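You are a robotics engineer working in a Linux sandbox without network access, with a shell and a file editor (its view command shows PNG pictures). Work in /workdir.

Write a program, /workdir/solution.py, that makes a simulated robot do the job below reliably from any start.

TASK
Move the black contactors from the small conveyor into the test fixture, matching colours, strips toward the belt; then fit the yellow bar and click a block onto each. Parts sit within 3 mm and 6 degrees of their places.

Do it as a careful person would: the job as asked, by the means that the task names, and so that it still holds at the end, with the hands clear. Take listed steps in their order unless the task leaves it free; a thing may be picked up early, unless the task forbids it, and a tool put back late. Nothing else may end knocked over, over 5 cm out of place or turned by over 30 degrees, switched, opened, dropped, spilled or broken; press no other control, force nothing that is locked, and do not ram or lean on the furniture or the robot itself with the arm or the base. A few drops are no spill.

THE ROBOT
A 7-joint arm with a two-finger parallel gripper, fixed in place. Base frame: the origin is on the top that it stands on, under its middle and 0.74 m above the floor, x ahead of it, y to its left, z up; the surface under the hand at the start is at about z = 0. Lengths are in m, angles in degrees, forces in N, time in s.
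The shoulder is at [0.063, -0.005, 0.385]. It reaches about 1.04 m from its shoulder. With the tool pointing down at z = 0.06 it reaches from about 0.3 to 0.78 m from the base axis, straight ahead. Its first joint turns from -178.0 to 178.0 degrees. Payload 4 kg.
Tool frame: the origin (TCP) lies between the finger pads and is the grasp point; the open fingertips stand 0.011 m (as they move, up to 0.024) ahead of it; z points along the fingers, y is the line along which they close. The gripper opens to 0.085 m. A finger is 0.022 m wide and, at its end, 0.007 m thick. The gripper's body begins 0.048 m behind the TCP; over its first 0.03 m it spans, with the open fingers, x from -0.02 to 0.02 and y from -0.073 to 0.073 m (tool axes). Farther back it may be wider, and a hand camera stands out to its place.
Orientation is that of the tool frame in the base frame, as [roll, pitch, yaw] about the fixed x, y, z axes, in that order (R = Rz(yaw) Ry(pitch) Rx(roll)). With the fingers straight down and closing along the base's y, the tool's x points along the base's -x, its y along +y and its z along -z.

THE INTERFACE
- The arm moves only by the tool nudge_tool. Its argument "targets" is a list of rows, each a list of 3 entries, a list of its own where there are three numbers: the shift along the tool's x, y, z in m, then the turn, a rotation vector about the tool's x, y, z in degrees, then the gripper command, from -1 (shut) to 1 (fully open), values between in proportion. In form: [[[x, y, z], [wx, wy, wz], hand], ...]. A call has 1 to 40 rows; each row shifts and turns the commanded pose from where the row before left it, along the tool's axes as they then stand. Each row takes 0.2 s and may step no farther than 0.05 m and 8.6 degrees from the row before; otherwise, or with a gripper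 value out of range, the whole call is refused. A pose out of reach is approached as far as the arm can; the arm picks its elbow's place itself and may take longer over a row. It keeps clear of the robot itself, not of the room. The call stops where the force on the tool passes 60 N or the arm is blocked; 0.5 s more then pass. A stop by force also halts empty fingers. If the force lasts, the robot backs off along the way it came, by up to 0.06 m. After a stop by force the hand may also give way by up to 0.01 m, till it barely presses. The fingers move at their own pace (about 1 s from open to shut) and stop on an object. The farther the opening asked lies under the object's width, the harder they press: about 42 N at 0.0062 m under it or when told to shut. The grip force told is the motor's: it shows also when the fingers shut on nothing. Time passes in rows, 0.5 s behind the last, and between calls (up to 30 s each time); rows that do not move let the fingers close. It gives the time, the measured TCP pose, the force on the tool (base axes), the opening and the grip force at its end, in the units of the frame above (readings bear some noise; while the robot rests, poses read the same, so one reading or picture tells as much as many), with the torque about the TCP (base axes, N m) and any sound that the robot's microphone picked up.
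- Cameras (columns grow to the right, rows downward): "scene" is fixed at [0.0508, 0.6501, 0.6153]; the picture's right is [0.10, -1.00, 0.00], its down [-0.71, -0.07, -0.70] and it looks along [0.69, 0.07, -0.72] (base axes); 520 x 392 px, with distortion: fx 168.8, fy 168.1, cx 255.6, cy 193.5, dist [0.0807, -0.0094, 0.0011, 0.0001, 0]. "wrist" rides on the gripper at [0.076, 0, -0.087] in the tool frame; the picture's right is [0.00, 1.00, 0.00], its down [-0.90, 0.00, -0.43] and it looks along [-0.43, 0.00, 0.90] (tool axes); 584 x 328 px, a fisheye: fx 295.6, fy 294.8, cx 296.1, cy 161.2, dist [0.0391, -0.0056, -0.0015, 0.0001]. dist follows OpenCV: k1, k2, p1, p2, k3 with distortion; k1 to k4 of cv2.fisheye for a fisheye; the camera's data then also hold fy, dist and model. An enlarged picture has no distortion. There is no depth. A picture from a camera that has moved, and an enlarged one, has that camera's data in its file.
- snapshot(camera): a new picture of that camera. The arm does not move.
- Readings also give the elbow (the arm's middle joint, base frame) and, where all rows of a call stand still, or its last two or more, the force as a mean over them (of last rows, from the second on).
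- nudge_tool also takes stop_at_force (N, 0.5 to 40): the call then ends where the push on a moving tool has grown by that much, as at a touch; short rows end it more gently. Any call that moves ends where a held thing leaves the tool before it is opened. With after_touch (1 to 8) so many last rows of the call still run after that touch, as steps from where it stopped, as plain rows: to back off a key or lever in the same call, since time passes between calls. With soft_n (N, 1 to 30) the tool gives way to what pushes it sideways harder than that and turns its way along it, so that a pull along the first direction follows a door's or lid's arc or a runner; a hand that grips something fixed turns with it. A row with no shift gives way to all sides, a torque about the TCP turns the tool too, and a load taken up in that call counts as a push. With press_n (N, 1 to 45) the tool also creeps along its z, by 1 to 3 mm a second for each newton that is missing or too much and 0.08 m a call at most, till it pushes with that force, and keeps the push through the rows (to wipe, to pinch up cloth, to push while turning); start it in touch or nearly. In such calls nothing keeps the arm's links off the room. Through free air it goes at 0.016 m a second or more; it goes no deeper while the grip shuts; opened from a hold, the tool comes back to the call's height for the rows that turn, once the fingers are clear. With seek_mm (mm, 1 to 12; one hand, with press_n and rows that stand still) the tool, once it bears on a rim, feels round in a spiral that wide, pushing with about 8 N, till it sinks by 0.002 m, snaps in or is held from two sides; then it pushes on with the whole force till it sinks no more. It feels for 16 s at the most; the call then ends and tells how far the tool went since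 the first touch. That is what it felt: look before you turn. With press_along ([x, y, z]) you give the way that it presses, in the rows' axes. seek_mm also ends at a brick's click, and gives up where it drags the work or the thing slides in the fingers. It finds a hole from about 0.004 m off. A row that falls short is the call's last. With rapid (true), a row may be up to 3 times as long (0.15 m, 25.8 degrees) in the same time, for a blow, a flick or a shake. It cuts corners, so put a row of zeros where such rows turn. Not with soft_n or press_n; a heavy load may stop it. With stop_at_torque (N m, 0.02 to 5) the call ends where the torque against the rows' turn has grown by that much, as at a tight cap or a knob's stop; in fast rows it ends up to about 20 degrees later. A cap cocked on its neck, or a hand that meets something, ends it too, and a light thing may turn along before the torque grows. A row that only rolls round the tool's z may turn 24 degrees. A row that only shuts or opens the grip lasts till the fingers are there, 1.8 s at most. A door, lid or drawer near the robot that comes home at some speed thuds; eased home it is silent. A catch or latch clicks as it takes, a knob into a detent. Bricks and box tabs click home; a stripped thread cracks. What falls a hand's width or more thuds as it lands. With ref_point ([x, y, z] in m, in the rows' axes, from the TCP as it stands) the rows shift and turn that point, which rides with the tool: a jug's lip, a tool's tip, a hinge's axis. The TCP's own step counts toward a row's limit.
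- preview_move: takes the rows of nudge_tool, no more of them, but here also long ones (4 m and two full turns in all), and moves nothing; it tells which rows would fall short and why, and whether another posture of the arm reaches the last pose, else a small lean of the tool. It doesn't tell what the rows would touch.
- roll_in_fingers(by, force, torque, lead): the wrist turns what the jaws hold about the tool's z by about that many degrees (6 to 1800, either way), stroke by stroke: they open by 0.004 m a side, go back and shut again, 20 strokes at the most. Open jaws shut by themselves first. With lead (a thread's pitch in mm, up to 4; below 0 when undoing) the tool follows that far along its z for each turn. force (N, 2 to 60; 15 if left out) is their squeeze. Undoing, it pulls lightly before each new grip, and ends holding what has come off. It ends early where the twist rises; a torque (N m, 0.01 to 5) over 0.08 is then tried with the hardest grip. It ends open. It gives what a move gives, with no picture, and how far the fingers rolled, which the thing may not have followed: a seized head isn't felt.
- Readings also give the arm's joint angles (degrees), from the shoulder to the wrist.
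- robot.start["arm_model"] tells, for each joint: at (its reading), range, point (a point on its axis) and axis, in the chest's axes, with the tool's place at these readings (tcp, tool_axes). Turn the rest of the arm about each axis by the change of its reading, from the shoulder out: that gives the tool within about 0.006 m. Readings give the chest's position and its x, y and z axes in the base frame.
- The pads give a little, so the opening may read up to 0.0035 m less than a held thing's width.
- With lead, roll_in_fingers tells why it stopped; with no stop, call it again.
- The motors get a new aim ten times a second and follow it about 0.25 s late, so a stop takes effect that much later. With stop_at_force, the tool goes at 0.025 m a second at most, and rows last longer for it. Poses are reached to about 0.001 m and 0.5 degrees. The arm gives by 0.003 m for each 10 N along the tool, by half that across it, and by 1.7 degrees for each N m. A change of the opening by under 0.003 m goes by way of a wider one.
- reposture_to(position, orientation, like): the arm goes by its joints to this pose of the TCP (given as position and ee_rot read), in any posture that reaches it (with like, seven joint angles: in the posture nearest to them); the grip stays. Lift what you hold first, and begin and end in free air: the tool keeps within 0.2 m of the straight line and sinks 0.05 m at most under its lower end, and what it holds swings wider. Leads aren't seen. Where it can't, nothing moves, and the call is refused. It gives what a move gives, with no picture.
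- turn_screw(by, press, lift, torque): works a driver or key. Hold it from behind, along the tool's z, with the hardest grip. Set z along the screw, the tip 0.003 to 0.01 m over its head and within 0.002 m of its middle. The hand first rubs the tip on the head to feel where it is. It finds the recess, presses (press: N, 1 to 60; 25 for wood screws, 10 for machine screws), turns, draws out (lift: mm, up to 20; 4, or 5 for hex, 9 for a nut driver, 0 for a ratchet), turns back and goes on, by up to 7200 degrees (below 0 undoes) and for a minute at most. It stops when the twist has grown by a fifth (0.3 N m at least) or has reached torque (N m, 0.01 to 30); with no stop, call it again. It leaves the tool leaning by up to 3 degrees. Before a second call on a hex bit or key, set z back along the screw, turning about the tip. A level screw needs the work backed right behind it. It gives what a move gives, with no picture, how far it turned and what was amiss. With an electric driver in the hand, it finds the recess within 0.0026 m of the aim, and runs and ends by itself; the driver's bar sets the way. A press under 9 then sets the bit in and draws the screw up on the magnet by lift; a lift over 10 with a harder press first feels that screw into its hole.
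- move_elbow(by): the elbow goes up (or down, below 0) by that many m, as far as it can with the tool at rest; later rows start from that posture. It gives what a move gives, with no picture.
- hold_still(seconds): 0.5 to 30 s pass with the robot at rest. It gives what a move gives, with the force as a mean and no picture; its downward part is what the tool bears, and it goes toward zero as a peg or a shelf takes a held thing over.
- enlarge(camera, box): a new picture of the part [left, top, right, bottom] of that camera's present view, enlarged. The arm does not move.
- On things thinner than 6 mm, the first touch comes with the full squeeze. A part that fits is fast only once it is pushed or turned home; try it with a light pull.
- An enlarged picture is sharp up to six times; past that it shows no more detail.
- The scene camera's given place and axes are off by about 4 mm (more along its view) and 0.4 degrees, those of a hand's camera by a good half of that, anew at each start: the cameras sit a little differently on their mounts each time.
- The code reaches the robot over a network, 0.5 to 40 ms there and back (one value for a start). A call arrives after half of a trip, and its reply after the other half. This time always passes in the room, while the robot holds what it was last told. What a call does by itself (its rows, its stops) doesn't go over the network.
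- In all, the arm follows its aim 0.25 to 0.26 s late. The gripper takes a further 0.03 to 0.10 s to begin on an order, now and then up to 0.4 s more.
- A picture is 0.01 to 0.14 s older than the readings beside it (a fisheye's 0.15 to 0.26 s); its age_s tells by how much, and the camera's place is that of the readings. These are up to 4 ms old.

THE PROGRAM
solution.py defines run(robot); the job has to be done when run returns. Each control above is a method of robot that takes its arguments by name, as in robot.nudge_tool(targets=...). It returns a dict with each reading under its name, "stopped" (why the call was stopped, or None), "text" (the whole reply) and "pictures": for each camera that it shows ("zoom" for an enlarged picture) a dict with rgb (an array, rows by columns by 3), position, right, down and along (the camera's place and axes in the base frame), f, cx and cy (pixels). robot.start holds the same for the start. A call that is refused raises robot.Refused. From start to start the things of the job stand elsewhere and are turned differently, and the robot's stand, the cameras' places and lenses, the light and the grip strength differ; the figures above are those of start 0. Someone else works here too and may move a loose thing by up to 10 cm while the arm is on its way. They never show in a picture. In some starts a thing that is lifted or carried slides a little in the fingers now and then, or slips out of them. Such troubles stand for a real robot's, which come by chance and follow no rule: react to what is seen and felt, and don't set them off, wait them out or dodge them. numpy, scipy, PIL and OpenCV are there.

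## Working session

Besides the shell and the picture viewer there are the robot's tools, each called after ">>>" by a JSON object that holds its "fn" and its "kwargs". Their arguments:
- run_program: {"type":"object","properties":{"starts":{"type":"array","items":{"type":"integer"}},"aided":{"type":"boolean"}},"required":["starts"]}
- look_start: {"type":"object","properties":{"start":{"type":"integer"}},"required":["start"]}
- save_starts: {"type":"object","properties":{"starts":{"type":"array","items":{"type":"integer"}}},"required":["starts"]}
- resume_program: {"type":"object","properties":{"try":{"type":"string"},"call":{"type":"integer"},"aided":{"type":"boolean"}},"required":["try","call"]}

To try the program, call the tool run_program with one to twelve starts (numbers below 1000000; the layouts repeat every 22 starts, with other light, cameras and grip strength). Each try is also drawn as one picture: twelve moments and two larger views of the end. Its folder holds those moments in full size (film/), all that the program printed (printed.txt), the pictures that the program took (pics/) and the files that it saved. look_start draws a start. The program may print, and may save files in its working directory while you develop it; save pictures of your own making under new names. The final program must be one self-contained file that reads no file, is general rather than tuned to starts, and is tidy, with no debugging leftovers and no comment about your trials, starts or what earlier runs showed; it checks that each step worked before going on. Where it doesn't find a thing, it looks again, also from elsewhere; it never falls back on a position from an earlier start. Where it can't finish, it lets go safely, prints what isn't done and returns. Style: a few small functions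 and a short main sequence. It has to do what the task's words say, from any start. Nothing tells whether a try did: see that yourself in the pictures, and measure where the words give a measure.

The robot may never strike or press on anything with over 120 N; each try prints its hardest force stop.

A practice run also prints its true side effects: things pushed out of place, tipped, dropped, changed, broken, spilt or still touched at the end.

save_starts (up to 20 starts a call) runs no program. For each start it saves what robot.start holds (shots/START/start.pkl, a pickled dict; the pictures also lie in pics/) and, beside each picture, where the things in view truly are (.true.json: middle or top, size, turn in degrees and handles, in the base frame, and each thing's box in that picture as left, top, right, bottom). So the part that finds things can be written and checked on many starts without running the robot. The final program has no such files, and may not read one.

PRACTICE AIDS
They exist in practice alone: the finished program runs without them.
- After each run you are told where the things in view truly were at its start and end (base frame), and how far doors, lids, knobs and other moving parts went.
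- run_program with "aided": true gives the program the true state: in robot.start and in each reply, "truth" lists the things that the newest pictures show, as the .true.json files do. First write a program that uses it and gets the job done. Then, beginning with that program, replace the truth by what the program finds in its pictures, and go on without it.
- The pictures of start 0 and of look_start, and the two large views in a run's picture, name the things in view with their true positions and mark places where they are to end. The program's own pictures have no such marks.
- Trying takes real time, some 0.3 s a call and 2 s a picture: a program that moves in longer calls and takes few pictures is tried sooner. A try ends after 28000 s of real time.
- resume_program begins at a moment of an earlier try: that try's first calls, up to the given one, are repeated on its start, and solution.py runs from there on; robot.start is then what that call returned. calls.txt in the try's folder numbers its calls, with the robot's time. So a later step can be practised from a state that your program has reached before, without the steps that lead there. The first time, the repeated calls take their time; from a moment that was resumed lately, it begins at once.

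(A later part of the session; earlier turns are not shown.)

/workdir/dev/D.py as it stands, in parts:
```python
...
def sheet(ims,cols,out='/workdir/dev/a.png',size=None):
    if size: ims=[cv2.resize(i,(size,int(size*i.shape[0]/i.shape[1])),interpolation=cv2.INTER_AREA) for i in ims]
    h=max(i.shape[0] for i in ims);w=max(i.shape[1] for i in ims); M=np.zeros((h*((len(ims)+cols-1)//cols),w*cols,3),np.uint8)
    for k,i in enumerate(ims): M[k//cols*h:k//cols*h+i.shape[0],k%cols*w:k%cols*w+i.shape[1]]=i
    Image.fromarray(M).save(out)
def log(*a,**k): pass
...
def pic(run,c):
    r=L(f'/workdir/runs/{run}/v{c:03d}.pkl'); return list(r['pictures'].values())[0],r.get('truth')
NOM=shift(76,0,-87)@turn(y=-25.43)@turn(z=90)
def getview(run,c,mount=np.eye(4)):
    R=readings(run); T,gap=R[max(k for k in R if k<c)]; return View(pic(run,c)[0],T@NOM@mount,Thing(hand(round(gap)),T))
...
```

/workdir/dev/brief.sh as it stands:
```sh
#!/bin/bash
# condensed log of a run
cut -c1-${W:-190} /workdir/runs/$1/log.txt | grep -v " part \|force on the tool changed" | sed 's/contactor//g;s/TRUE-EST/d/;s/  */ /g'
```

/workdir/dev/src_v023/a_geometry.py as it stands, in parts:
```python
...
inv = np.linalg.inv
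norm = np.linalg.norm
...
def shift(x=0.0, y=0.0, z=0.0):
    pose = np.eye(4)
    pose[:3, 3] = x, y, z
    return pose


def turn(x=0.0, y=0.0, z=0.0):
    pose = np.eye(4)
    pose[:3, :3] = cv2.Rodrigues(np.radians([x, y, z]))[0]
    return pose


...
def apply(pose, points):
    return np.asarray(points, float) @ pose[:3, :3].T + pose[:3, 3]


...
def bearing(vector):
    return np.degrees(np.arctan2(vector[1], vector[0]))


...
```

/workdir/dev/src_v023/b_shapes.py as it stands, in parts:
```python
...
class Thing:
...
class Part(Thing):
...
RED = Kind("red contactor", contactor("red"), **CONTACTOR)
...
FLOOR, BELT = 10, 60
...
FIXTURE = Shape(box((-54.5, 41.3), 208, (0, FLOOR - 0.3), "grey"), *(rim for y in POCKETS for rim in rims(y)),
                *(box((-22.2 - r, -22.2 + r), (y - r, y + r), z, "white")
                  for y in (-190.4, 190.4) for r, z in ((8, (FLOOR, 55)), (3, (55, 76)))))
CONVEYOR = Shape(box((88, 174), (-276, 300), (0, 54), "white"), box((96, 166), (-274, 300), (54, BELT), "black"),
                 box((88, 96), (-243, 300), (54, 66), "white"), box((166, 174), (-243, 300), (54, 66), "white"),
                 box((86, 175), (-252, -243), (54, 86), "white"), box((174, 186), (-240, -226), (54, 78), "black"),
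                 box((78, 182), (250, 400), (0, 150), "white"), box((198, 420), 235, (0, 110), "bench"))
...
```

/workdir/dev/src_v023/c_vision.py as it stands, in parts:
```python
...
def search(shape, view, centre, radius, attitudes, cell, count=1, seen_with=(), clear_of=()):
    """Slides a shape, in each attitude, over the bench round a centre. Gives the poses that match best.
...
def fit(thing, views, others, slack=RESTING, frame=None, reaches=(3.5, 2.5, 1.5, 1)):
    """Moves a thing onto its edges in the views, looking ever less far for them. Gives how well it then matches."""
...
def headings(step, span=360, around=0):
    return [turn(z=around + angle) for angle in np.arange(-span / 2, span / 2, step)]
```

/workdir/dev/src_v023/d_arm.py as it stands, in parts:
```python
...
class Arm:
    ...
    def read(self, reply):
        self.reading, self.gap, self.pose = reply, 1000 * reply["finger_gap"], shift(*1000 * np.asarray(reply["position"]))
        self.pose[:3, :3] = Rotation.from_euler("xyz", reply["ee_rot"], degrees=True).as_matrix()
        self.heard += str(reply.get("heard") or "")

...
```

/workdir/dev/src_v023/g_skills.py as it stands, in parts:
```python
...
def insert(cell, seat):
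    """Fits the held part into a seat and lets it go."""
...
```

>>> {"fn": "run_program", "kwargs": {"starts": [44,32,45,46,49,50,51,52], "aided": true}}

```text
start 44: the program ran to its end; ended at 425 s after 180 calls; force stops 0; side effects: none; picture: runs/023_start44/film.png
truly, at the start (base frame, m): low volt contactor middle [0.42, 0.341, 0.091], turned -89.0 degrees; mini contactor middle [0.42, 0.423, 0.091], turned -91.0 degrees; low volt contactor middle [0.421, 0.496, 0.091], turned 96.0 degrees; mini contactor middle [0.424, 0.567, 0.091], turned -89.0 degrees; mini contactor middle [0.419, 0.705, 0.091], turned 87.0 degrees; clamping bar middle [0.147, 0.511, 0.013], turned -86.0 degrees; auxiliary block middle [0.213, 0.33, 0.012], turned -56.0 degrees; auxiliary block middle [0.219, 0.249, 0.012], turned -83.0 degrees; auxiliary block middle [0.36, 0.262, 0.012], turned 9.0 degrees; auxiliary block middle [0.303, 0.181, 0.012], turned -93.0 degrees; auxiliary block middle [0.286, 0.255, 0.012], turned -67.0 degrees
truly, at the end (base frame, m): low volt contactor middle [0.29, 0.608, 0.041], turned -90.0 degrees; mini contactor middle [0.289, 0.538, 0.041], turned -90.0 degrees; low volt contactor middle [0.29, 0.398, 0.041], turned -90.0 degrees; mini contactor middle [0.29, 0.469, 0.041], turned -90.0 degrees; mini contactor middle [0.419, 0.705, 0.091], turned 87.0 degrees; clamping bar middle [0.147, 0.511, 0.013], turned -86.0 degrees; auxiliary block middle [0.213, 0.33, 0.012], turned -56.0 degrees; auxiliary block middle [0.219, 0.249, 0.012], turned -83.0 degrees; auxiliary block middle [0.36, 0.262, 0.012], turned 9.0 degrees; auxiliary block middle [0.286, 0.255, 0.012], turned -67.0 degrees; leaflet middle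 [0.587, 0.531, 0.243], turned -92.0 degrees
Not done: loading the contactors, fitting the bar, clicking on the blocks (not every place could be filled).

start 32: the program ran to its end; ended at 532 s after 218 calls; force stops 0; side effects: none; picture: runs/023_start32/film.png
truly, at the start (base frame, m): low volt contactor middle [0.54, -0.053, 0.091], turned -135.0 degrees; mini contactor middle [0.591, -0.006, 0.091], turned -137.0 degrees; low volt contactor middle [0.654, 0.055, 0.091], turned 45.0 degrees; mini contactor middle [0.72, 0.121, 0.091], turned -135.0 degrees; mini contactor middle [0.77, 0.176, 0.091], turned 44.0 degrees; clamping bar middle [0.553, 0.289, 0.013], turned -130.0 degrees; auxiliary block middle [0.269, 0.128, 0.012], turned -157.0 degrees; auxiliary block middle [0.298, 0.064, 0.012], turned -157.0 degrees; auxiliary block middle [0.364, 0.116, 0.012], turned -85.0 degrees; auxiliary block middle [0.351, 0.041, 0.012], turned -147.0 degrees; auxiliary block middle [0.33, -0.068, 0.012], turned -166.0 degrees; leaflet middle [0.786, -0.042, 0.243], turned -135.0 degrees
truly, at the end (base frame, m): low volt contactor middle [0.635, 0.225, 0.041], turned -135.0 degrees; mini contactor middle [0.685, 0.275, 0.041], turned -135.0 degrees; low volt contactor middle [0.487, 0.076, 0.041], turned -135.0 degrees; mini contactor middle [0.585, 0.176, 0.041], turned -135.0 degrees; mini contactor middle [0.536, 0.125, 0.041], turned -135.0 degrees; clamping bar middle [0.57, 0.191, 0.067], turned -135.0 degrees; auxiliary block middle [0.635, 0.225, 0.079], turned -135.0 degrees; auxiliary block middle [0.685, 0.275, 0.079], turned 45.0 degrees; auxiliary block middle [0.585, 0.176, 0.079], turned -135.0 degrees; auxiliary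 block middle [0.487, 0.076, 0.079], turned -135.0 degrees; auxiliary block middle [0.536, 0.125, 0.079], turned -135.0 degrees; leaflet middle [0.786, -0.042, 0.243], turned -135.0 degrees
Done: loading the contactors.
Done: fitting the bar.
Done: clicking on the blocks.

start 45: the program ran to its end; ended at 576 s after 225 calls; force stops 0; side effects: none; picture: runs/023_start45/film.png
truly, at the start (base frame, m): low volt contactor middle [0.538, -0.056, 0.091], turned -134.0 degrees; mini contactor middle [0.596, 0.002, 0.091], turned -137.0 degrees; low volt contactor middle [0.663, 0.067, 0.091], turned 49.0 degrees; mini contactor middle [0.712, 0.118, 0.091], turned -134.0 degrees; mini contactor middle [0.773, 0.176, 0.091], turned 42.0 degrees; clamping bar middle [0.552, 0.292, 0.013], turned -138.0 degrees; auxiliary block middle [0.353, 0.114, 0.012], turned -136.0 degrees; auxiliary block middle [0.255, 0.134, 0.012], turned -113.0 degrees; auxiliary block middle [0.38, 0.033, 0.012], turned -41.0 degrees; auxiliary block middle [0.434, -0.035, 0.012], turned -140.0 degrees; auxiliary block middle [0.473, -0.153, 0.012], turned -130.0 degrees; contact carrier middle [0.2, -0.316, 0.017], turned -133.0 degrees; upper housing middle [0.14, -0.419, 0.018], turned -138.0 degrees; copper coil middle [0.14, -0.256, 0.012], turned -130.0 degrees; leaflet middle [0.784, -0.045, 0.243], turned -135.0 degrees
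truly, at the end (base frame, m): low volt contactor middle [0.635, 0.224, 0.041], turned -135.0 degrees; mini contactor middle [0.684, 0.274, 0.041], turned -135.0 degrees; low volt contactor middle [0.487, 0.076, 0.041], turned -135.0 degrees; mini contactor middle [0.586, 0.175, 0.041], turned -135.0 degrees; mini contactor middle [0.536, 0.125, 0.041], turned -135.0 degrees; clamping bar middle [0.57, 0.191, 0.067], turned -135.0 degrees; auxiliary block middle [0.635, 0.224, 0.079], turned -134.0 degrees; auxiliary block middle [0.684, 0.274, 0.079], turned 45.0 degrees; auxiliary block middle [0.536, 0.125, 0.079], turned -135.0 degrees; auxiliary block middle [0.586, 0.175, 0.079], turned -135.0 degrees; auxiliary block middle [0.487, 0.076, 0.079], turned -135.0 degrees; leaflet middle [0.784, -0.045, 0.243], turned -135.0 degrees
Done: loading the contactors.
Done: fitting the bar.
Done: clicking on the blocks.

start 46: the program ran to its end; ended at 727 s after 247 calls; force stops 0; side effects: none; picture: runs/023_start46/film.png
truly, at the start (base frame, m): low volt contactor middle [0.538, -0.056, 0.091], turned -134.0 degrees; mini contactor middle [0.593, -0.002, 0.091], turned -129.0 degrees; low volt contactor middle [0.649, 0.056, 0.091], turned 39.0 degrees; mini contactor middle [0.712, 0.118, 0.091], turned -134.0 degrees; mini contactor middle [0.772, 0.18, 0.091], turned 47.0 degrees; clamping bar middle [0.499, 0.236, 0.013], turned -135.0 degrees; auxiliary block middle [0.332, 0.143, 0.012], turned -122.0 degrees; auxiliary block middle [0.224, 0.038, 0.012], turned -125.0 degrees; auxiliary block middle [0.402, -0.03, 0.012], turned -76.0 degrees; auxiliary block middle [0.369, 0.03, 0.012], turned -132.0 degrees; auxiliary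 block middle [0.344, -0.11, 0.012], turned -133.0 degrees; leaflet middle [0.788, -0.037, 0.243], turned -134.0 degrees
truly, at the end (base frame, m): low volt contactor middle [0.636, 0.225, 0.041], turned -135.0 degrees; mini contactor middle [0.685, 0.275, 0.041], turned -135.0 degrees; low volt contactor middle [0.487, 0.076, 0.041], turned -135.0 degrees; mini contactor middle [0.585, 0.175, 0.041], turned -135.0 degrees; mini contactor middle [0.536, 0.125, 0.041], turned -135.0 degrees; clamping bar middle [0.57, 0.191, 0.067], turned -135.0 degrees; auxiliary block middle [0.536, 0.125, 0.079], turned -135.0 degrees; auxiliary block middle [0.685, 0.275, 0.079], turned 45.0 degrees; auxiliary block middle [0.487, 0.076, 0.079], turned -135.0 degrees; auxiliary block middle [0.585, 0.175, 0.079], turned 45.0 degrees; auxiliary block middle [0.636, 0.225, 0.079], turned -135.0 degrees; leaflet middle [0.788, -0.037, 0.243], turned -134.0 degrees
Done: loading the contactors.
Trying again: a part slipped out of the fingers.
Done: fitting the bar.
Trying again: a block is not where it was.
Done: clicking on the blocks.

start 49: the program ran to its end; ended at 572 s after 225 calls; force stops 0; side effects: none; picture: runs/023_start49/film.png
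truly, at the start (base frame, m): low volt contactor middle [0.421, 0.336, 0.091], turned -82.0 degrees; mini contactor middle [0.421, 0.423, 0.091], turned -88.0 degrees; low volt contactor middle [0.42, 0.505, 0.091], turned 91.0 degrees; mini contactor middle [0.416, 0.57, 0.091], turned -90.0 degrees; mini contactor middle [0.417, 0.701, 0.091], turned 93.0 degrees; clamping bar middle [0.149, 0.537, 0.013], turned -85.0 degrees; auxiliary block middle [0.185, 0.285, 0.012], turned -74.0 degrees; auxiliary block middle [0.211, 0.224, 0.012], turned -117.0 degrees; auxiliary block middle [0.291, 0.276, 0.012], turned -39.0 degrees; auxiliary block middle [0.364, 0.262, 0.012], turned -88.0 degrees; auxiliary block middle [0.446, 0.196, 0.012], turned -80.0 degrees; contact carrier middle [0.365, -0.082, 0.017], turned -88.0 degrees; upper housing middle [0.395, -0.197, 0.018], turned -93.0 degrees; copper coil middle [0.28, -0.082, 0.012], turned -85.0 degrees
truly, at the end (base frame, m): low volt contactor middle [0.29, 0.608, 0.041], turned -90.0 degrees; mini contactor middle [0.29, 0.538, 0.041], turned -90.0 degrees; low volt contactor middle [0.29, 0.398, 0.041], turned -90.0 degrees; mini contactor middle [0.29, 0.678, 0.041], turned -90.0 degrees; mini contactor middle [0.29, 0.468, 0.041], turned -90.0 degrees; clamping bar middle [0.268, 0.538, 0.067], turned -90.0 degrees; auxiliary block middle [0.29, 0.468, 0.079], turned -90.0 degrees; auxiliary block middle [0.29, 0.608, 0.079], turned 90.0 degrees; auxiliary block middle [0.29, 0.398, 0.079], turned -90.0 degrees; auxiliary block middle [0.29, 0.538, 0.079], turned 90.0 degrees; auxiliary block middle [0.29, 0.678, 0.079], turned 90.0 degrees; leaflet middle [0.584, 0.534, 0.243], turned -90.0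 degrees
Done: loading the contactors.
Done: fitting the bar.
Done: clicking on the blocks.

start 50: the program ran to its end; ended at 1550 s after 362 calls; force stops 0; side effects: none; picture: runs/023_start50/film.png
truly, at the start (base frame, m): low volt contactor middle [0.535, -0.056, 0.091], turned -131.0 degrees; mini contactor middle [0.596, 0.002, 0.091], turned -137.0 degrees; low volt contactor middle [0.65, 0.06, 0.091], turned 45.0 degrees; mini contactor middle [0.724, 0.129, 0.091], turned -128.0 degrees; mini contactor middle [0.792, 0.2, 0.091], turned 48.0 degrees; clamping bar middle [0.48, 0.25, 0.013], turned -144.0 degrees; auxiliary block middle [0.335, 0.048, 0.012], turned -137.0 degrees; auxiliary block middle [0.28, -0.003, 0.012], turned -137.0 degrees; auxiliary block middle [0.423, -0.025, 0.012], turned -38.0 degrees; auxiliary block middle [0.254, 0.038, 0.012], turned -138.0 degrees; auxiliary block middle [0.407, -0.127, 0.012], turned -123.0 degrees; leaflet middle [0.784, -0.045, 0.243], turned -135.0 degrees
truly, at the end (base frame, m): low volt contactor middle [0.635, 0.225, 0.041], turned -135.0 degrees; mini contactor middle [0.685, 0.275, 0.041], turned -135.0 degrees; low volt contactor middle [0.487, 0.076, 0.041], turned -135.0 degrees; mini contactor middle [0.586, 0.175, 0.041], turned -135.0 degrees; mini contactor middle [0.536, 0.125, 0.041], turned -135.0 degrees; clamping bar middle [0.571, 0.191, 0.067], turned -135.0 degrees; auxiliary block middle [0.536, 0.125, 0.079], turned -135.0 degrees; auxiliary block middle [0.635, 0.225, 0.079], turned 45.0 degrees; auxiliary block middle [0.586, 0.175, 0.079], turned -135.0 degrees; auxiliary block middle [0.685, 0.275, 0.079], turned 45.0 degrees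; auxiliary block middle [0.487, 0.076, 0.079], turned -135.0 degrees; leaflet middle [0.784, -0.045, 0.243], turned -135.0 degrees
Trying again: a part slipped out of the fingers.
Done: loading the contactors.
Done: fitting the bar.
Trying again: a block is not where it was.
Trying again: the fingers did not get hold of a block.
Trying again: the fingers did not get hold of a block.
Done: clicking on the blocks.

start 51: the program ran to its end; ended at 758 s after 262 calls; force stops 0; side effects: none; picture: runs/023_start51/film.png
truly, at the start (base frame, m): low volt contactor middle [0.42, 0.341, 0.091], turned -89.0 degrees; mini contactor middle [0.42, 0.407, 0.091], turned -82.0 degrees; low volt contactor middle [0.416, 0.503, 0.091], turned 90.0 degrees; mini contactor middle [0.416, 0.606, 0.091], turned -89.0 degrees; mini contactor middle [0.421, 0.685, 0.091], turned 82.0 degrees; clamping bar middle [0.169, 0.577, 0.013], turned -92.0 degrees; auxiliary block middle [0.161, 0.327, 0.012], turned -54.0 degrees; auxiliary block middle [0.101, 0.311, 0.012], turned -104.0 degrees; auxiliary block middle [0.22, 0.252, 0.012], turned -25.0 degrees; auxiliary block middle [0.225, 0.191, 0.012], turned -108.0 degrees; auxiliary block middle [0.387, 0.222, 0.012], turned -100.0 degrees
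truly, at the end (base frame, m): low volt contactor middle [0.29, 0.608, 0.041], turned -90.0 degrees; mini contactor middle [0.29, 0.538, 0.041], turned -90.0 degrees; low volt contactor middle [0.29, 0.398, 0.041], turned -91.0 degrees; mini contactor middle [0.289, 0.679, 0.041], turned -90.0 degrees; mini contactor middle [0.29, 0.469, 0.041], turned -90.0 degrees; clamping bar middle [0.268, 0.537, 0.067], turned -90.0 degrees; auxiliary block middle [0.289, 0.679, 0.079], turned -90.0 degrees; auxiliary block middle [0.29, 0.469, 0.079], turned -90.0 degrees; auxiliary block middle [0.29, 0.398, 0.079], turned -91.0 degrees; auxiliary block middle [0.29, 0.608, 0.079], turned -90.0 degrees; auxiliary block middle [0.29, 0.538, 0.079], turned -90.0 degrees; leaflet middle [0.587, 0.519, 0.243], turned -91.0 degrees
Trying again: a part slipped out of the fingers.
Trying again: the fingers did not get hold of a blue contactor.
Trying again: a part slipped out of the fingers.
Done: loading the contactors.
Done: fitting the bar.
Done: clicking on the blocks.

start 52: the program ran to its end; ended at 679 s after 249 calls; force stops 0; side effects: none; picture: runs/023_start52/film.png
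truly, at the start (base frame, m): low volt contactor middle [0.538, -0.056, 0.091], turned -134.0 degrees; mini contactor middle [0.593, -0.002, 0.091], turned -132.0 degrees; low volt contactor middle [0.657, 0.061, 0.091], turned 52.0 degrees; mini contactor middle [0.705, 0.109, 0.091], turned -135.0 degrees; mini contactor middle [0.78, 0.188, 0.091], turned 47.0 degrees; clamping bar middle [0.521, 0.293, 0.013], turned -143.0 degrees; auxiliary block middle [0.283, 0.174, 0.012], turned -103.0 degrees; auxiliary block middle [0.238, 0.083, 0.012], turned -123.0 degrees; auxiliary block middle [0.312, 0.042, 0.012], turned -48.0 degrees; auxiliary block middle [0.331, -0.047, 0.012], turned -107.0 degrees; auxiliary block middle [0.459, -0.128, 0.012], turned -126.0 degrees; leaflet middle [0.784, -0.045, 0.243], turned -135.0 degrees
truly, at the end (base frame, m): low volt contactor middle [0.635, 0.225, 0.041], turned -135.0 degrees; mini contactor middle [0.684, 0.274, 0.041], turned -135.0 degrees; low volt contactor middle [0.487, 0.076, 0.041], turned -135.0 degrees; mini contactor middle [0.586, 0.175, 0.041], turned -135.0 degrees; mini contactor middle [0.536, 0.125, 0.041], turned -135.0 degrees; clamping bar middle [0.569, 0.191, 0.067], turned -135.0 degrees; auxiliary block middle [0.536, 0.125, 0.079], turned -135.0 degrees; auxiliary block middle [0.684, 0.274, 0.079], turned 45.0 degrees; auxiliary block middle [0.635, 0.225, 0.079], turned 45.0 degrees; auxiliary block middle [0.586, 0.175, 0.079], turned 45.0 degrees; auxiliary block middle [0.487, 0.076, 0.079], turned 45.0 degrees; leaflet middle [0.784, -0.045, 0.243], turned -135.0 degrees
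Done: loading the contactors.
Done: fitting the bar.
Trying again: the fingers did not get hold of a block.
Done: clicking on the blocks.
```

```bash
cd /workdir; dev/brief.sh 023_start44 | grep -v "in hand\|hover\|down\|gripped\|placed" | cut -c1-150 | sed -n '3,42p'; python3 dev/rec.py 023_start46 023_start50 023_start51 023_start52; for r in 023_start50 023_start51 023_start52 022_start35; do dev/brief.sh $r | grep -B4 "did not get hold" | cut -c1-190; done
```

```text
c13 t91 fixture 0.94 <290.2 538.1 0.0 | 0.0 0.0 -0.0> <1.2 -2.3 -1.0 | 0.2 0.3 0.1> 
c15 t99 window [0.73, 0.67, 0.59, 0.55, 0.29, 0.27, 0.15, 0.14] 
c16 t111 refine red 0.77 <420.1 423.2 60.0 | -0.0 0.0 -1.6> [o001] d [-0.1 -0.2 0.5] dyaw 0.6 tilt 0/0.0
c17 t116 refine blue 0.73 <420.1 341.0 60.0 | 0.0 0.0 0.6> [o002] d [-0.1 -0. 0.5] dyaw 0.4 tilt 0/0.0
c18 t120 refine blue 0.48 <422.3 481.4 60.0 | -0.0 0.0 -179.0> [o003] d [-1.3 14.6 0.5] dyaw 5.0 tilt 0/0.0
c20 t130 window [0.75, 0.74, 0.59, 0.53, 0.27, 0.15, 0.14, 0.14] 
c21 t133 refine red 0.80 <423.5 567.0 60.0 | -0.0 -0.0 0.6> [o004] d [0.5 0. 0.5] dyaw 0.4 tilt 0/0.0
c22 t142 refine blue 0.82 <420.7 496.2 60.0 | -0.0 -0.0 -174.1> [o005] d [ 0.3 -0.2 0.5] dyaw 0.1 tilt 0/0.0
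c24 t153 window [0.25, 0.22, 0.21, 0.2, 0.18, 0.15, 0.12, 0.09] 
c26 t165 window [0.47, 0.4, 0.27, 0.26, 0.19, 0.19, 0.18, 0.18] 
c28 t178 window [0.42, 0.31, 0.26, 0.24, 0.23, 0.22, 0.19, 0.18] 
c29 t187 refine blue 0.37 <359.6 534.0 60.0 | -0.0 -0.0 179.5> [o006] d [ 61.4 -38. 0.5] dyaw 6.5 tilt 0/0.0
c31 t198 window [0.2, 0.19, 0.19, 0.19, 0.18, 0.15, 0.15, 0.12] 
c34 t279 window [0.21, 0.18, 0.18, 0.17, 0.13, 0.11, 0.1, 0.1] 
c36 t288 window [0.24, 0.17, 0.17, 0.16, 0.12, 0.12, 0.11, 0.07] 
c38 t295 window [0.79, 0.37, 0.29, 0.27, 0.21, 0.18, 0.16, 0.13] 
c39 t301 refine red 0.79 <419.3 705.3 60.0 | 0.0 0.0 176.7> [o007] d [-0.3 -0.3 0.5] dyaw 0.3 tilt 0/0.0
c41 t329 window [0.9, 0.65, 0.65, 0.34] 
c42 t349 refine bar 0.86 <146.8 510.6 0.0 | -0.0 -0.0 3.8> [o008] d [0.2 0.4 0.6] dyaw 0.2 tilt 0/0.0
c44 t359 window [0.68, 0.53, 0.2, 0.12] 
c45 t362 refine block 0.73 <218.5 248.8 0.0 | 0.0 0.0 7.6> [o009] d [ 0.5 0.2 -0.3] dyaw -0.6 tilt 0/0.0
c46 t367 refine block 0.63 <212.7 329.5 0.0 | 0.0 -0.0 33.9> [o010] d [ 0.3 0.5 -0.3] dyaw 0.1 tilt 0/0.0
c48 t374 window [0.21, 0.17, 0.12, 0.05] 
c50 t381 window [0.71, 0.63, 0.2, 0.18] 
c51 t385 refine block 0.72 <360.8 261.3 0.0 | -0.0 0.0 -80.7> [o011] d [-0.8 0.7 -0.3] dyaw -0.3 tilt 0/0.0
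c52 t390 refine block 0.66 <286.6 254.2 0.0 | 0.0 -0.0 22.9> [o012] d [-0.6 0.8 -0.3] dyaw 0.1 tilt 0/0.0
c54 t395 window [0.57, 0.23, 0.2, 0.17] 
c55 t400 refine block 0.70 <302.8 181.5 0.0 | 0.0 -0.0 -3.6> [o013] d [ 0.2 -0.5 -0.3] dyaw 0.6 tilt 0/0.0
c55 t402 plan blue 0.03 58 70 0.00 47.12 0.03 20.73 <0.0 70.0 10.0 | -0.0 -0.0 -0.0> 
c57 t408 refine blue 0.75 <420.0 341.0 60.0 | -0.0 0.0 0.7> [o014] d [ 0. -0. 0.5] dyaw 0.3 tilt 0/0.0
c70 t451 refine blue 0.82 <290.1 607.9 10.0 | 0.0 0.0 -0.1> [o016] d [-0.1 0.1 0.5] dyaw 0.1 tilt 0/0.0
c70 t452 plan red 10.03 58 70 0.00 38.83 0.03 23.16 <-0.0 -0.0 10.0 | -0.0 -0.0 -0.0> 
c72 t459 refine red 0.80 <419.9 423.0 60.0 | -0.0 0.0 -1.9> [o017] d [ 0.1 -0. 0.5] dyaw 0.9 tilt 0/0.0
c84 t489 refine red 0.86 <289.6 538.5 10.0 | 0.0 0.0 -0.0> [o019] d [-0.6 -0.5 0.5] dyaw 0.0 tilt 0/0.0
c84 t490 plan blue 12.11 58 70 0.00 -138.12 0.03 30.04 <0.0 -140.0 10.0 | -0.0 -0.0 -0.0> 
c86 t500 refine blue 0.84 <420.8 496.3 60.0 | -0.0 -0.0 -174.4> [o020] d [ 0.2 -0.3 0.5] dyaw 0.4 tilt 0/0.0
c98 t530 refine blue 0.80 <289.7 398.0 9.9 | 0.0 0.0 -0.5> [o022] d [0.3 0. 0.6] dyaw 0.5 tilt 0/0.0
c98 t531 plan red 21.12 58 70 0.00 33.27 0.03 26.19 <0.0 -70.0 10.0 | -0.0 -0.0 -0.0> 
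c100 t536 refine red 0.76 <423.4 566.8 60.0 | -0.0 0.0 0.3> [o023] d [0.6 0.2 0.5] dyaw 0.7 tilt 0/0.0
c110 t560 ! nudge_tool stopped in row 3: it sank and bears again, or is held from two sides; None [0.2896, 0.4682, 0.0499] 0.06 [-0.9, -0.1, -1.0] 
== 023_start46
c133 !! a part slipped out of the fingers 
   true [(clam [-105 -17 13] 0)]
   c139 [-105 -17 58] 3 F q0.88 g23 d2 t0/0.7
   c145 [-106 -17 15] 3 N q0.82 g23 d1 t0/0.5
   c145 plan bar cost 47 w12/24 lean 0>0 to <-22.2 -0.0 55.0 gap 11.10
c165 !! a block is not where it was 
   true [(auxi [-199 -392 12] 0)]
   c174 [-159 -353 58] 3 F q0.60 g27 d3 t0/7.3
   c180 [-197 -391 15] 3 N q0.62 g26 d0 t0/2.1
   c180 plan block cost 107 w36/42 lean 33>35 to <-0.0 140.0 67.0 gap 35.90
== 023_start50
c45 !! a part slipped out of the fingers 
   true [(low  [132 -200 95] 8) (auxi [88 -340 12] 0)]
   c57 [129 -198 58] 3 F q0.69 g-0 d1 t8/7.2
   c63 [132 -201 94] 3 N q0.76 g-0 d1 t8/7.7
   c63 plan blue cost 8 w58/70 lean 8>0 to <0.0 70.0 10.0 gap 57.50
c213 !! a block is not where it was 
   true [(auxi [88 -340 12] 0)]
   c219 [-133 -180 58] 3 F q0.41 g-4 d58 t0/75.6
   c226 [-52 -132 18] 3 N q0.36 g-4 d42 t0/83.6
   c232 [-38 -196 32] 3 N q0.25 g-7 d65 t0/94.6
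   c238 [-283 -180 58] 3 F q0.25 g105 d407 t0/106.7
   (+13) c317 [87 -340 12] 3 N q0.61 g44 d1 t0/3.9
   c317 plan block cost 27 w36/48 lean 4>0 to <0.0 -140.0 67.0 gap 36.10
c336 !! the fingers did not get hold of a block 
   c339 plan block cost 62 w36/48 lean 0>0 to <0.0 0.0 67.0 gap 48.00
c345 !! the fingers did not get hold of a block 
   c348 plan block cost 61 w36/48 lean 0>0 to <0.0 0.0 67.0 gap 35.90
== 023_start51
c51 !! a part slipped out of the fingers 
   true [(low  [146 -179 96] 12)]
   c63 [129 -197 58] 3 F q0.66 g0 d1 t12/10.7
   c69 [145 -179 96] 3 N q0.73 g0 d0 t12/11.7
   c69 plan blue cost 15 w58/70 lean 12>0 to <0.0 70.0 10.0 gap 70.10
c75 !! the fingers did not get hold of a blue 
   c81 plan blue cost 13 w58/70 lean 12>0 to <0.0 70.0 10.0 gap 57.90
c131 !! a part slipped out of the fingers 
   true [(mini [-1 141 41] 0)]
   c140 [-0 140 58] 3 F q0.77 g-2 d2 t0/3.0
   c146 [-2 141 40] 3 N q0.78 g-0 d1 t0/0.6
   c146 plan red cost 63 w58/70 lean 15>15 to <0.0 -70.0 10.0 gap 57.60
== 023_start52
c176 !! the fingers did not get hold of a block 
   c179 refine block 0.07  [-36.7 30.1 -0.3] dyaw -0.9 tilt 0/0.0
   true [(auxi [-163 -298 12] 0)]
   c188 [-100 -287 58] 3 F q0.55 g58 d2 t0/3.8
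   c194 [-163 -298 11] 3 N q0.60 g58 d0 t0/1.0
   c194 plan block cost 47 w36/48 lean 14>15 to <0.0 70.0 67.0 gap 36.30
c326 t2768 hover <0.1 0.2 10.8 | 0.1 -0.1 -0.2> 
c330 t2775 plan block 60.27 36 48 0.00 56.59 0.03 -63.44 <0.0 0.0 67.0 | -0.0 -0.0 0.0> 
c332 t2782 refine block 0.74 <423.1 -25.1 0.0 | 0.0 -0.0 52.3> [o086] d [-0.1 0.1 -0.3] dyaw -0.3 tilt 0/0.0
c334 t2785 gripped 47.70 <0.8 -1.3 -2.4 | -0.6 -0.1 -0.2> 
c336 t2788 TROUBLE the fingers did not get hold of a block <422.2 -24.8 91.8 | -161.4 -79.6 0.4> 
c339 t2794 refine block 0.66 <422.8 -25.2 0.0 | 0.0 -0.0 52.5> [o087] d [ 0.2 0.2 -0.3] dyaw -0.5 tilt 0/0.0
c339 t2795 plan block 61.83 36 48 0.00 56.44 0.03 -63.44 <0.0 0.0 67.0 | -0.0 -0.0 0.0> 
c341 t2801 refine block 0.77 <423.1 -25.1 0.0 | 0.0 -0.0 52.4> [o088] d [-0.1 0.1 -0.3] dyaw -0.4 tilt 0/0.0
c343 t2804 gripped 48.00 <0.1 1.3 -13.3 | -0.3 0.1 -0.0> 
c345 t2806 TROUBLE the fingers did not get hold of a block <423.0 -26.2 92.3 | -161.4 -79.2 0.3> 
c69 t777 sighting 90 blue 0.73 <442.1 359.4 65.9 | 0.5 -11.7 0.0> 0.02 [o018] d [ 0.1 -0.1 0.2] dyaw 0.0 tilt 12/11.7
c69 t777 plan blue 14.81 58 70 11.73 41.09 0.04 20.76 <0.0 70.0 10.0 | 0.0 -0.0 0.0> 
c71 t793 refine blue 0.72 <442.8 359.4 65.9 | 0.3 -11.7 -0.1> [o019] d [-0.6 -0.2 0.2] dyaw 0.1 tilt 12/11.7
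c73 t795 gripped 70.10 <0.2 -1.7 -0.7 | 0.2 -0.1 -0.2> 
c75 t796 TROUBLE the fingers did not get hold of a blue <421.4 358.6 163.2 | 121.0 121.4 13.1> 
c165 t730 hover <-0.6 -0.9 10.5 | 0.1 -0.3 -0.0> 
c169 t735 plan block 11.15 36 48 5.00 29.47 4.99 111.28 <0.0 70.0 67.0 | 0.0 -0.0 180.0> 
c171 t740 refine block 0.77 <312.4 42.5 0.0 | 0.0 -0.0 42.1> [o040] d [-0.4 -0.5 -0.3] dyaw -0.1 tilt 0/0.0
c174 t743 gripped 26.80 <0.7 0.4 1.4 | -0.1 0.1 -0.1> 
c176 t745 TROUBLE the fingers did not get hold of a block <317.0 45.5 89.3 | 166.4 64.2 -7.4> 
c188 t606 hover <0.2 -1.0 10.1 | -0.1 0.0 0.1> 
c192 t614 plan block 6.98 36 48 0.00 -85.14 0.04 -66.75 <-0.0 0.0 67.0 | -0.0 -0.0 -0.0> 
c194 t621 refine block 0.75 <284.6 266.1 0.0 | 0.0 0.0 -35.5> [o042] d [-0.6 -0.1 -0.3] dyaw -0.5 tilt 0/0.0
c197 t627 gripped 27.00 <-0.3 0.3 0.2 | 0.3 0.0 0.2> 
c199 t629 TROUBLE the fingers did not get hold of a block <285.5 265.4 90.8 | 171.4 -54.5 0.1> 
```

```bash
cd /workdir; dev/brief.sh 023_start44 | cut -c1-150 | sed -n '/^c11[0-9]/,$p' | grep -v window | head -20; grep -h "^c33[3-4]\|^c34[2-3]" runs/023_start50/log.txt | cut -c1-220; grep -h "^c7[2-3] " runs/023_start51/log.txt | cut -c1-220; dev/brief.sh 023_start50 | sed -n '3,30p' | cut -c1-150 | grep -v "red\|blue"; grep -h "^33[2-4] \|^34[1-3] " runs/023_start50/joints.txt; grep "^33[34]\|^343" runs/023_start50/calls.txt | cut -c1-400
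```

```text
c110 t560 ! nudge_tool stopped in row 3: it sank and bears again, or is held from two sides; None [0.2896, 0.4682, 0.0499] 0.06 [-0.9, -0.1, -1.0] 
c110 t560 down <-0.5 -0.0 0.5 | -0.7 -0.0 0.0> [-0.9, -0.1, -1.0] 57.50 stopped in row 3: it sank and bears again, or is h 
c113 t569 refine red 0.83 <289.3 468.6 10.0 | 0.0 0.0 -0.1> [o025] d [0.7 0.4 0.5] dyaw 0.1 tilt 0/0.0
c113 t569 placed <-0.9 0.6 -0.0 | -0.0 0.0 -0.1> 
c116 t593 refine block 0.68 <218.8 249.1 0.0 | 0.0 0.0 7.3> [o026] d [ 0.2 -0.1 -0.3] dyaw -0.3 tilt 0/0.0
c119 t602 refine block 0.70 <302.8 181.4 0.0 | 0.0 -0.0 -3.3> [o027] d [ 0.2 -0.4 -0.3] dyaw 0.3 tilt 0/0.0
c122 t609 refine block 0.73 <286.4 254.3 0.0 | 0.0 -0.0 22.7> [o028] d [-0.4 0.7 -0.3] dyaw 0.3 tilt 0/0.0
c125 t618 refine block 0.73 <212.6 329.6 0.0 | 0.0 -0.0 33.6> [o029] d [ 0.4 0.4 -0.3] dyaw 0.4 tilt 0/0.0
c128 t629 refine block 0.59 <360.6 261.6 0.0 | 0.0 0.0 -79.9> [o030] d [-0.6 0.4 -0.3] dyaw -1.1 tilt 0/0.0
c131 t644 refine bar 0.85 <146.7 510.7 -0.0 | -0.0 -0.0 3.9> [o031] d [0.3 0.3 0.6] dyaw 0.1 tilt 0/0.0
c134 t654 refine blue 0.77 <290.1 608.2 10.0 | 0.0 0.0 0.1> [o032] d [-0.1 -0.1 0.5] dyaw -0.1 tilt 0/0.0
c137 t664 refine red 0.77 <289.3 538.5 10.0 | 0.0 0.0 -0.0> [o033] d [-0.3 -0.5 0.5] dyaw 0.0 tilt 0/0.0
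c140 t673 refine blue 0.81 <289.3 398.0 9.9 | 0.0 0.0 -0.5> [o034] d [ 0.7 -0. 0.6] dyaw 0.5 tilt 0/0.0
c143 t681 refine red 0.78 <289.4 468.5 10.0 | 0.0 0.0 0.0> [o035] d [0.6 0.5 0.5] dyaw -0.0 tilt 0/0.0
c146 t691 refine red 0.84 <418.8 705.0 60.0 | 0.0 -0.0 176.9> [o036] d [ 0.2 -0. 0.5] dyaw 0.1 tilt 0/0.0
c149 t710 refine block 0.67 <218.9 249.2 0.0 | 0.0 0.0 7.3> [o037] d [ 0.1 -0.2 -0.3] dyaw -0.3 tilt 0/0.0
c152 t716 refine block 0.70 <302.8 181.4 0.0 | 0.0 -0.0 -3.3> [o038] d [ 0.2 -0.4 -0.3] dyaw 0.3 tilt 0/0.0
c155 t721 refine block 0.73 <286.5 254.5 0.0 | 0.0 -0.0 22.7> [o039] d [-0.5 0.5 -0.3] dyaw 0.3 tilt 0/0.0
c158 t727 refine block 0.71 <212.7 329.5 0.0 | 0.0 -0.0 33.6> [o040] d [ 0.3 0.5 -0.3] dyaw 0.4 tilt 0/0.0
c161 t732 refine block 0.64 <360.6 261.5 0.0 | 0.0 0.0 -80.5> [o041] d [-0.6 0.5 -0.3] dyaw -0.5 tilt 0/0.0
c334 t2785     ! nudge_tool stopped in row 11: the force on the tool changed by as much as was ask None [0.4225, -0.0236, 0.0337] 0.05 [-0.1, 0.2, -0.1] 
c334 t2785   gripped 47.70 <0.8 -1.3 -2.4 | -0.6 -0.1 -0.2> 
c343 t2804     ! nudge_tool stopped in row 8: the force on the tool changed by as much as was aske None [0.4241, -0.0258, 0.0446] 0.05 [-0.6, -0.4, 1.2] 
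c343 t2804   gripped 48.00 <0.1 1.3 -13.3 | -0.3 0.1 -0.0> 
c73 t795     ! nudge_tool stopped in row 10: the force on the tool changed by as much as was ask None [0.433, 0.3594, 0.105] 0.07 [-2.7, -1.0, -1.5] 
c73 t795   gripped 70.10 <0.2 -1.7 -0.7 | 0.2 -0.1 -0.2> 
c14 t79 fixture 0.93 <585.6 175.1 -0.0 | 0.0 -0.0 -45.0> <3.0 -1.9 -3.2 | -0.1 -0.4 0.1> 
c16 t91 window [0.74, 0.64, 0.63, 0.6, 0.32, 0.13, 0.12, 0.09] 
c20 t108 window [0.81, 0.73, 0.64, 0.53, 0.14, 0.12, 0.11, 0.1] 
c24 t144 window [0.86, 0.56, 0.31, 0.26, 0.18, 0.16, 0.14, 0.1] 
c27 t172 window [0.87, 0.64, 0.59, 0.04] 
c28 t181 refine bar 0.81 <480.0 250.3 0.0 | -0.0 -0.0 -53.9> [o006] d [ 0. -0.3 0.6] dyaw -0.1 tilt 0/0.0
c30 t191 window [0.62, 0.37, 0.27, 0.15] 
c31 t196 refine block 0.69 <334.9 47.9 0.0 | 0.0 0.0 -46.6> [o007] d [ 0.1 0.1 -0.3] dyaw -0.4 tilt 0/0.0
c32 t202 refine block 0.51 <364.3 141.8 0.0 | -0.0 -0.0 -53.7> [o008] d [-29.3 -93.8 -0.3] dyaw 6.7 tilt 0/0.0
c34 t210 window [0.63, 0.56, 0.22, 0.17] 
c35 t216 refine block 0.69 <280.6 -3.5 0.0 | 0.0 -0.0 -46.3> [o009] d [-0.6 0.5 -0.3] dyaw -0.7 tilt 0/0.0
c36 t225 refine block 0.64 <253.6 38.2 0.0 | 0.0 -0.0 -48.6> [o010] d [ 0.4 -0.2 -0.3] dyaw 0.6 tilt 0/0.0
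c38 t235 window [0.67, 0.18, 0.16, 0.13] 
c39 t240 refine block 0.72 <423.0 -25.3 0.0 | -0.0 -0.0 52.3> [o011] d [ 0. 0.3 -0.3] dyaw -0.3 tilt 0/0.0
c44 t252 gripped 57.60 <-0.4 0.9 0.1 | -0.0 0.0 -0.3> 
c45 t321 ! nudge_tool stopped in row 10: the held thing left the tool; the commanded pose is None [0.5351, -0.0562, 0.1589] 0.05 [-0.6, -0.2, 0.4] 
c48 t332 refine block 0.64 <422.9 -25.3 0.0 | 0.0 -0.0 52.6> [o013] d [ 0.1 0.3 -0.3] dyaw -0.6 tilt 0/0.0
c57 t357 UNKNOWN [('low ', [132.0, -200.0, 95.0], 8), ('auxi', [88.0, -340.0, 12.0], 0)] window [129.0, -198.0, 58.0] 3 
333 nudge_tool 1486.0 [0.4231, -0.0257, 0.0714] [-179.9, 0.0, 52.5] [-11.8, 44.9, -10.5, 122.4, 29.1, 15.2, 28.7] 0.0477 [0.4, -0.5, 0.3]
334 nudge_tool 1488.7 [0.4225, -0.0236, 0.0337] [179.4, 0.1, 52.5] [-6.9, 50.3, -4.5, 122.7, 30.3, 7.7, 26.4] 0.0477 [-0.1, 0.2, -0.1]
342 nudge_tool 1506.0 [0.423, -0.0249, 0.0708] [179.8, -0.1, 52.4] [-11.1, 44.8, -9.7, 122.7, 28.6, 14.4, 28.7] 0.0477 [0.0, -0.6, 0.4]
343 nudge_tool 1508.1 [0.4241, -0.0258, 0.0446] [179.7, -0.1, 52.4] [-8.8, 48.7, -6.4, 122.5, 29.7, 9.9, 27.7] 0.048 [-0.6, -0.4, 1.2]
333 1486.0 s nudge_tool
334 1488.7 s nudge_tool
343 1508.1 s nudge_tool
```

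```bash
cd /workdir; python3 - <<'P'
import sys; sys.path.insert(0,'dev')
from D import *
ims=[pic('023_start44',c)[0]['rgb'] for c in (24,31,38)]+[cv2.imread('runs/023_start50/o008.jpg')[...,::-1],pic('023_start50',30)[0]['rgb'],pic('023_start50',24)[0]['rgb']]
sheet(ims,3,size=500)
P
```

```text
(no output)
```

View /workdir/dev/a.png

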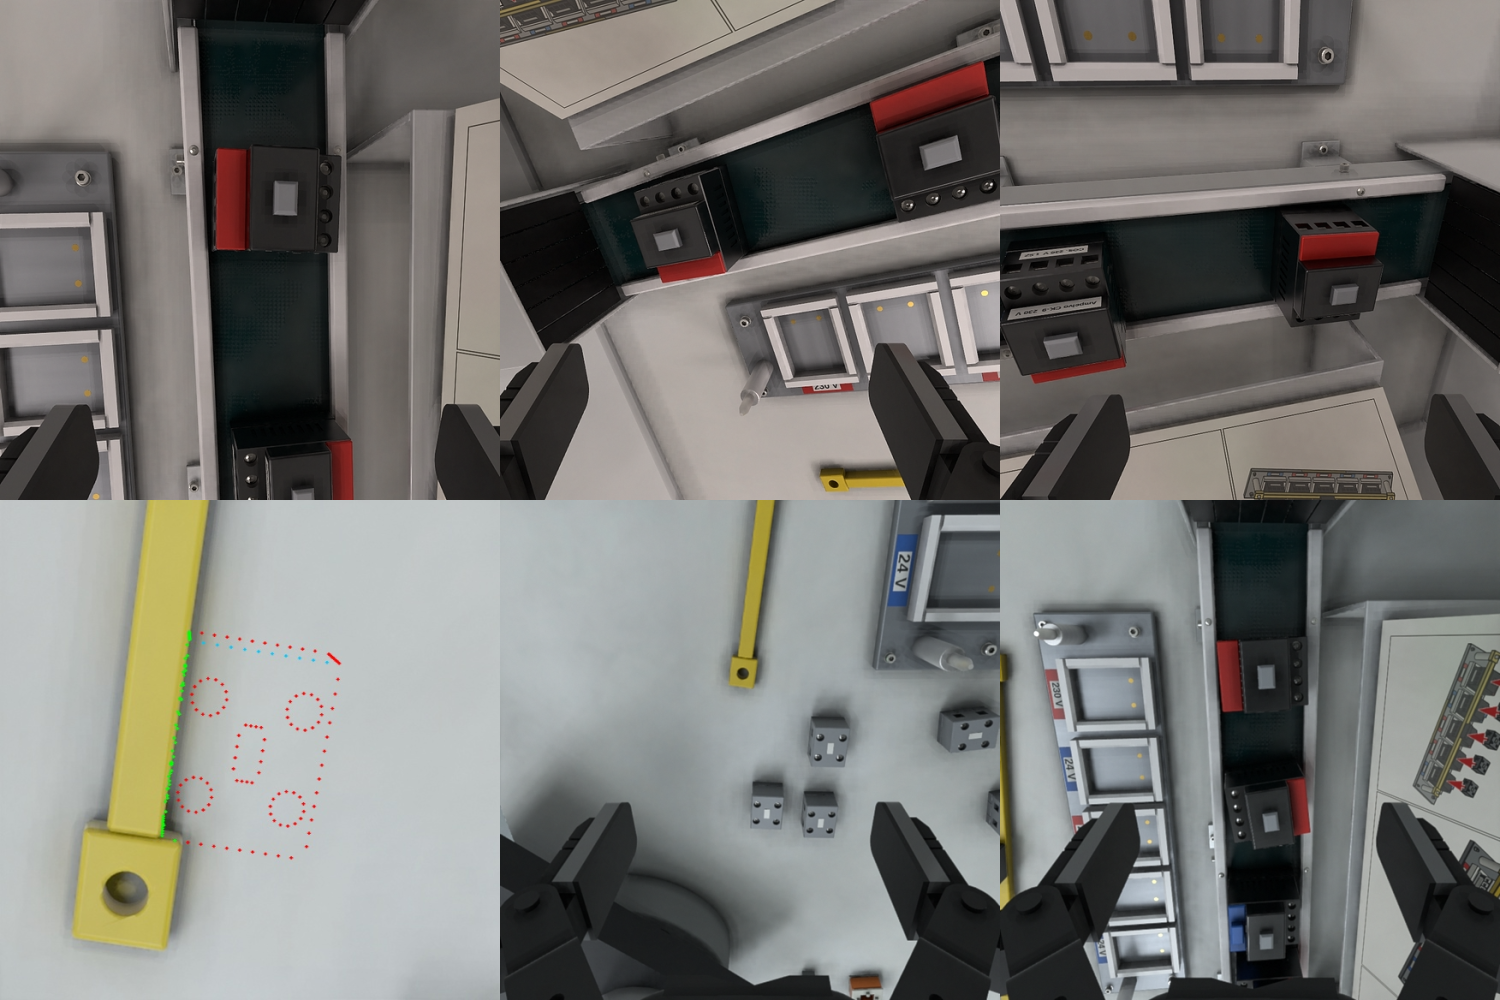

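```bash
cd /workdir; cat > dev/t44.py <<'P'
from D import *
def cellof(run):
    lines=open(f'/workdir/runs/{run}/log.txt').read().splitlines()
    l=[l for l in lines if re.search(r'^c\d+ t\d+ fixture',l)][-1]; g=[[float(x) for x in re.findall(r'-?\d+\.\d',p)] for p in l.split('<')[1:3]]
    P=[shift(*v[:3])@turn(*v[3:6]) for v in g]
    return P[0],(inv(NOM)@P[1] if norm(g[1][:3])>50 else P[1]),int(l.split()[0][1:]),lines
if __name__=='__main__':
  run='023_start44'; fx,M,_,_=cellof(run); fixed=[Thing(FIXTURE,fx),Thing(CONVEYOR,fx)]
  for c in (24,31,38):
    v=getview(run,c,M); centre=apply(fx,[130,150,BELT]); yaw=bearing(fx[:,0])
    att=[shift(z=BELT) @ heading for side in (0, 180) for heading in headings(6, 36, yaw + side)]
    t=Part(RED,shift(419,705,60)@turn(z=177)); print(c,'true fit %.2f'%fit(t,[v],fixed))
    for sw in ((),fixed[1:]):
        ms=[Part(RED,p) for p in search(RED.shape,v,centre,80,att,1.2,4,seen_with=sw,clear_of=fixed)]
        print('   ',' | '.join('%s %.0f q%.2f'%(m.pose[:2,3].round(),bearing(m.pose[:,0]),fit(m,[v],fixed)) for m in ms))
P
python3 dev/t44.py
```

```text
24 true fit 0.74
    [417. 704.] 0 q0.31 | [415. 725.] 0 q0.20 | [414. 748.] 180 q0.13 | [414. 618.] 0 q0.14
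    [420. 706.] 174 q0.74 | [419. 728.] 180 q0.26 | [462. 729.] 6 q0.23 | [417. 684.] 168 q0.34
31 true fit 0.85
    [426. 688.] 180 q0.20 | [424. 612.] 180 q0.18 | [426. 713.] 180 q0.18 | [459. 684.] 180 q0.12
    [419. 705.] 180 q0.86 | [375. 708.] -6 q0.37 | [348. 645.] 174 q0.21 | [348. 618.] 174 q0.26
38 true fit 0.79
    [418. 705.] 180 q0.79 | [379. 708.] -6 q0.27 | [378. 683.] 12 q0.18 | [418. 730.] -174 q0.28
    [418. 706.] 174 q0.79 | [378. 683.] 12 q0.18 | [377. 707.] 0 q0.28 | [417. 684.] 174 q0.33
```

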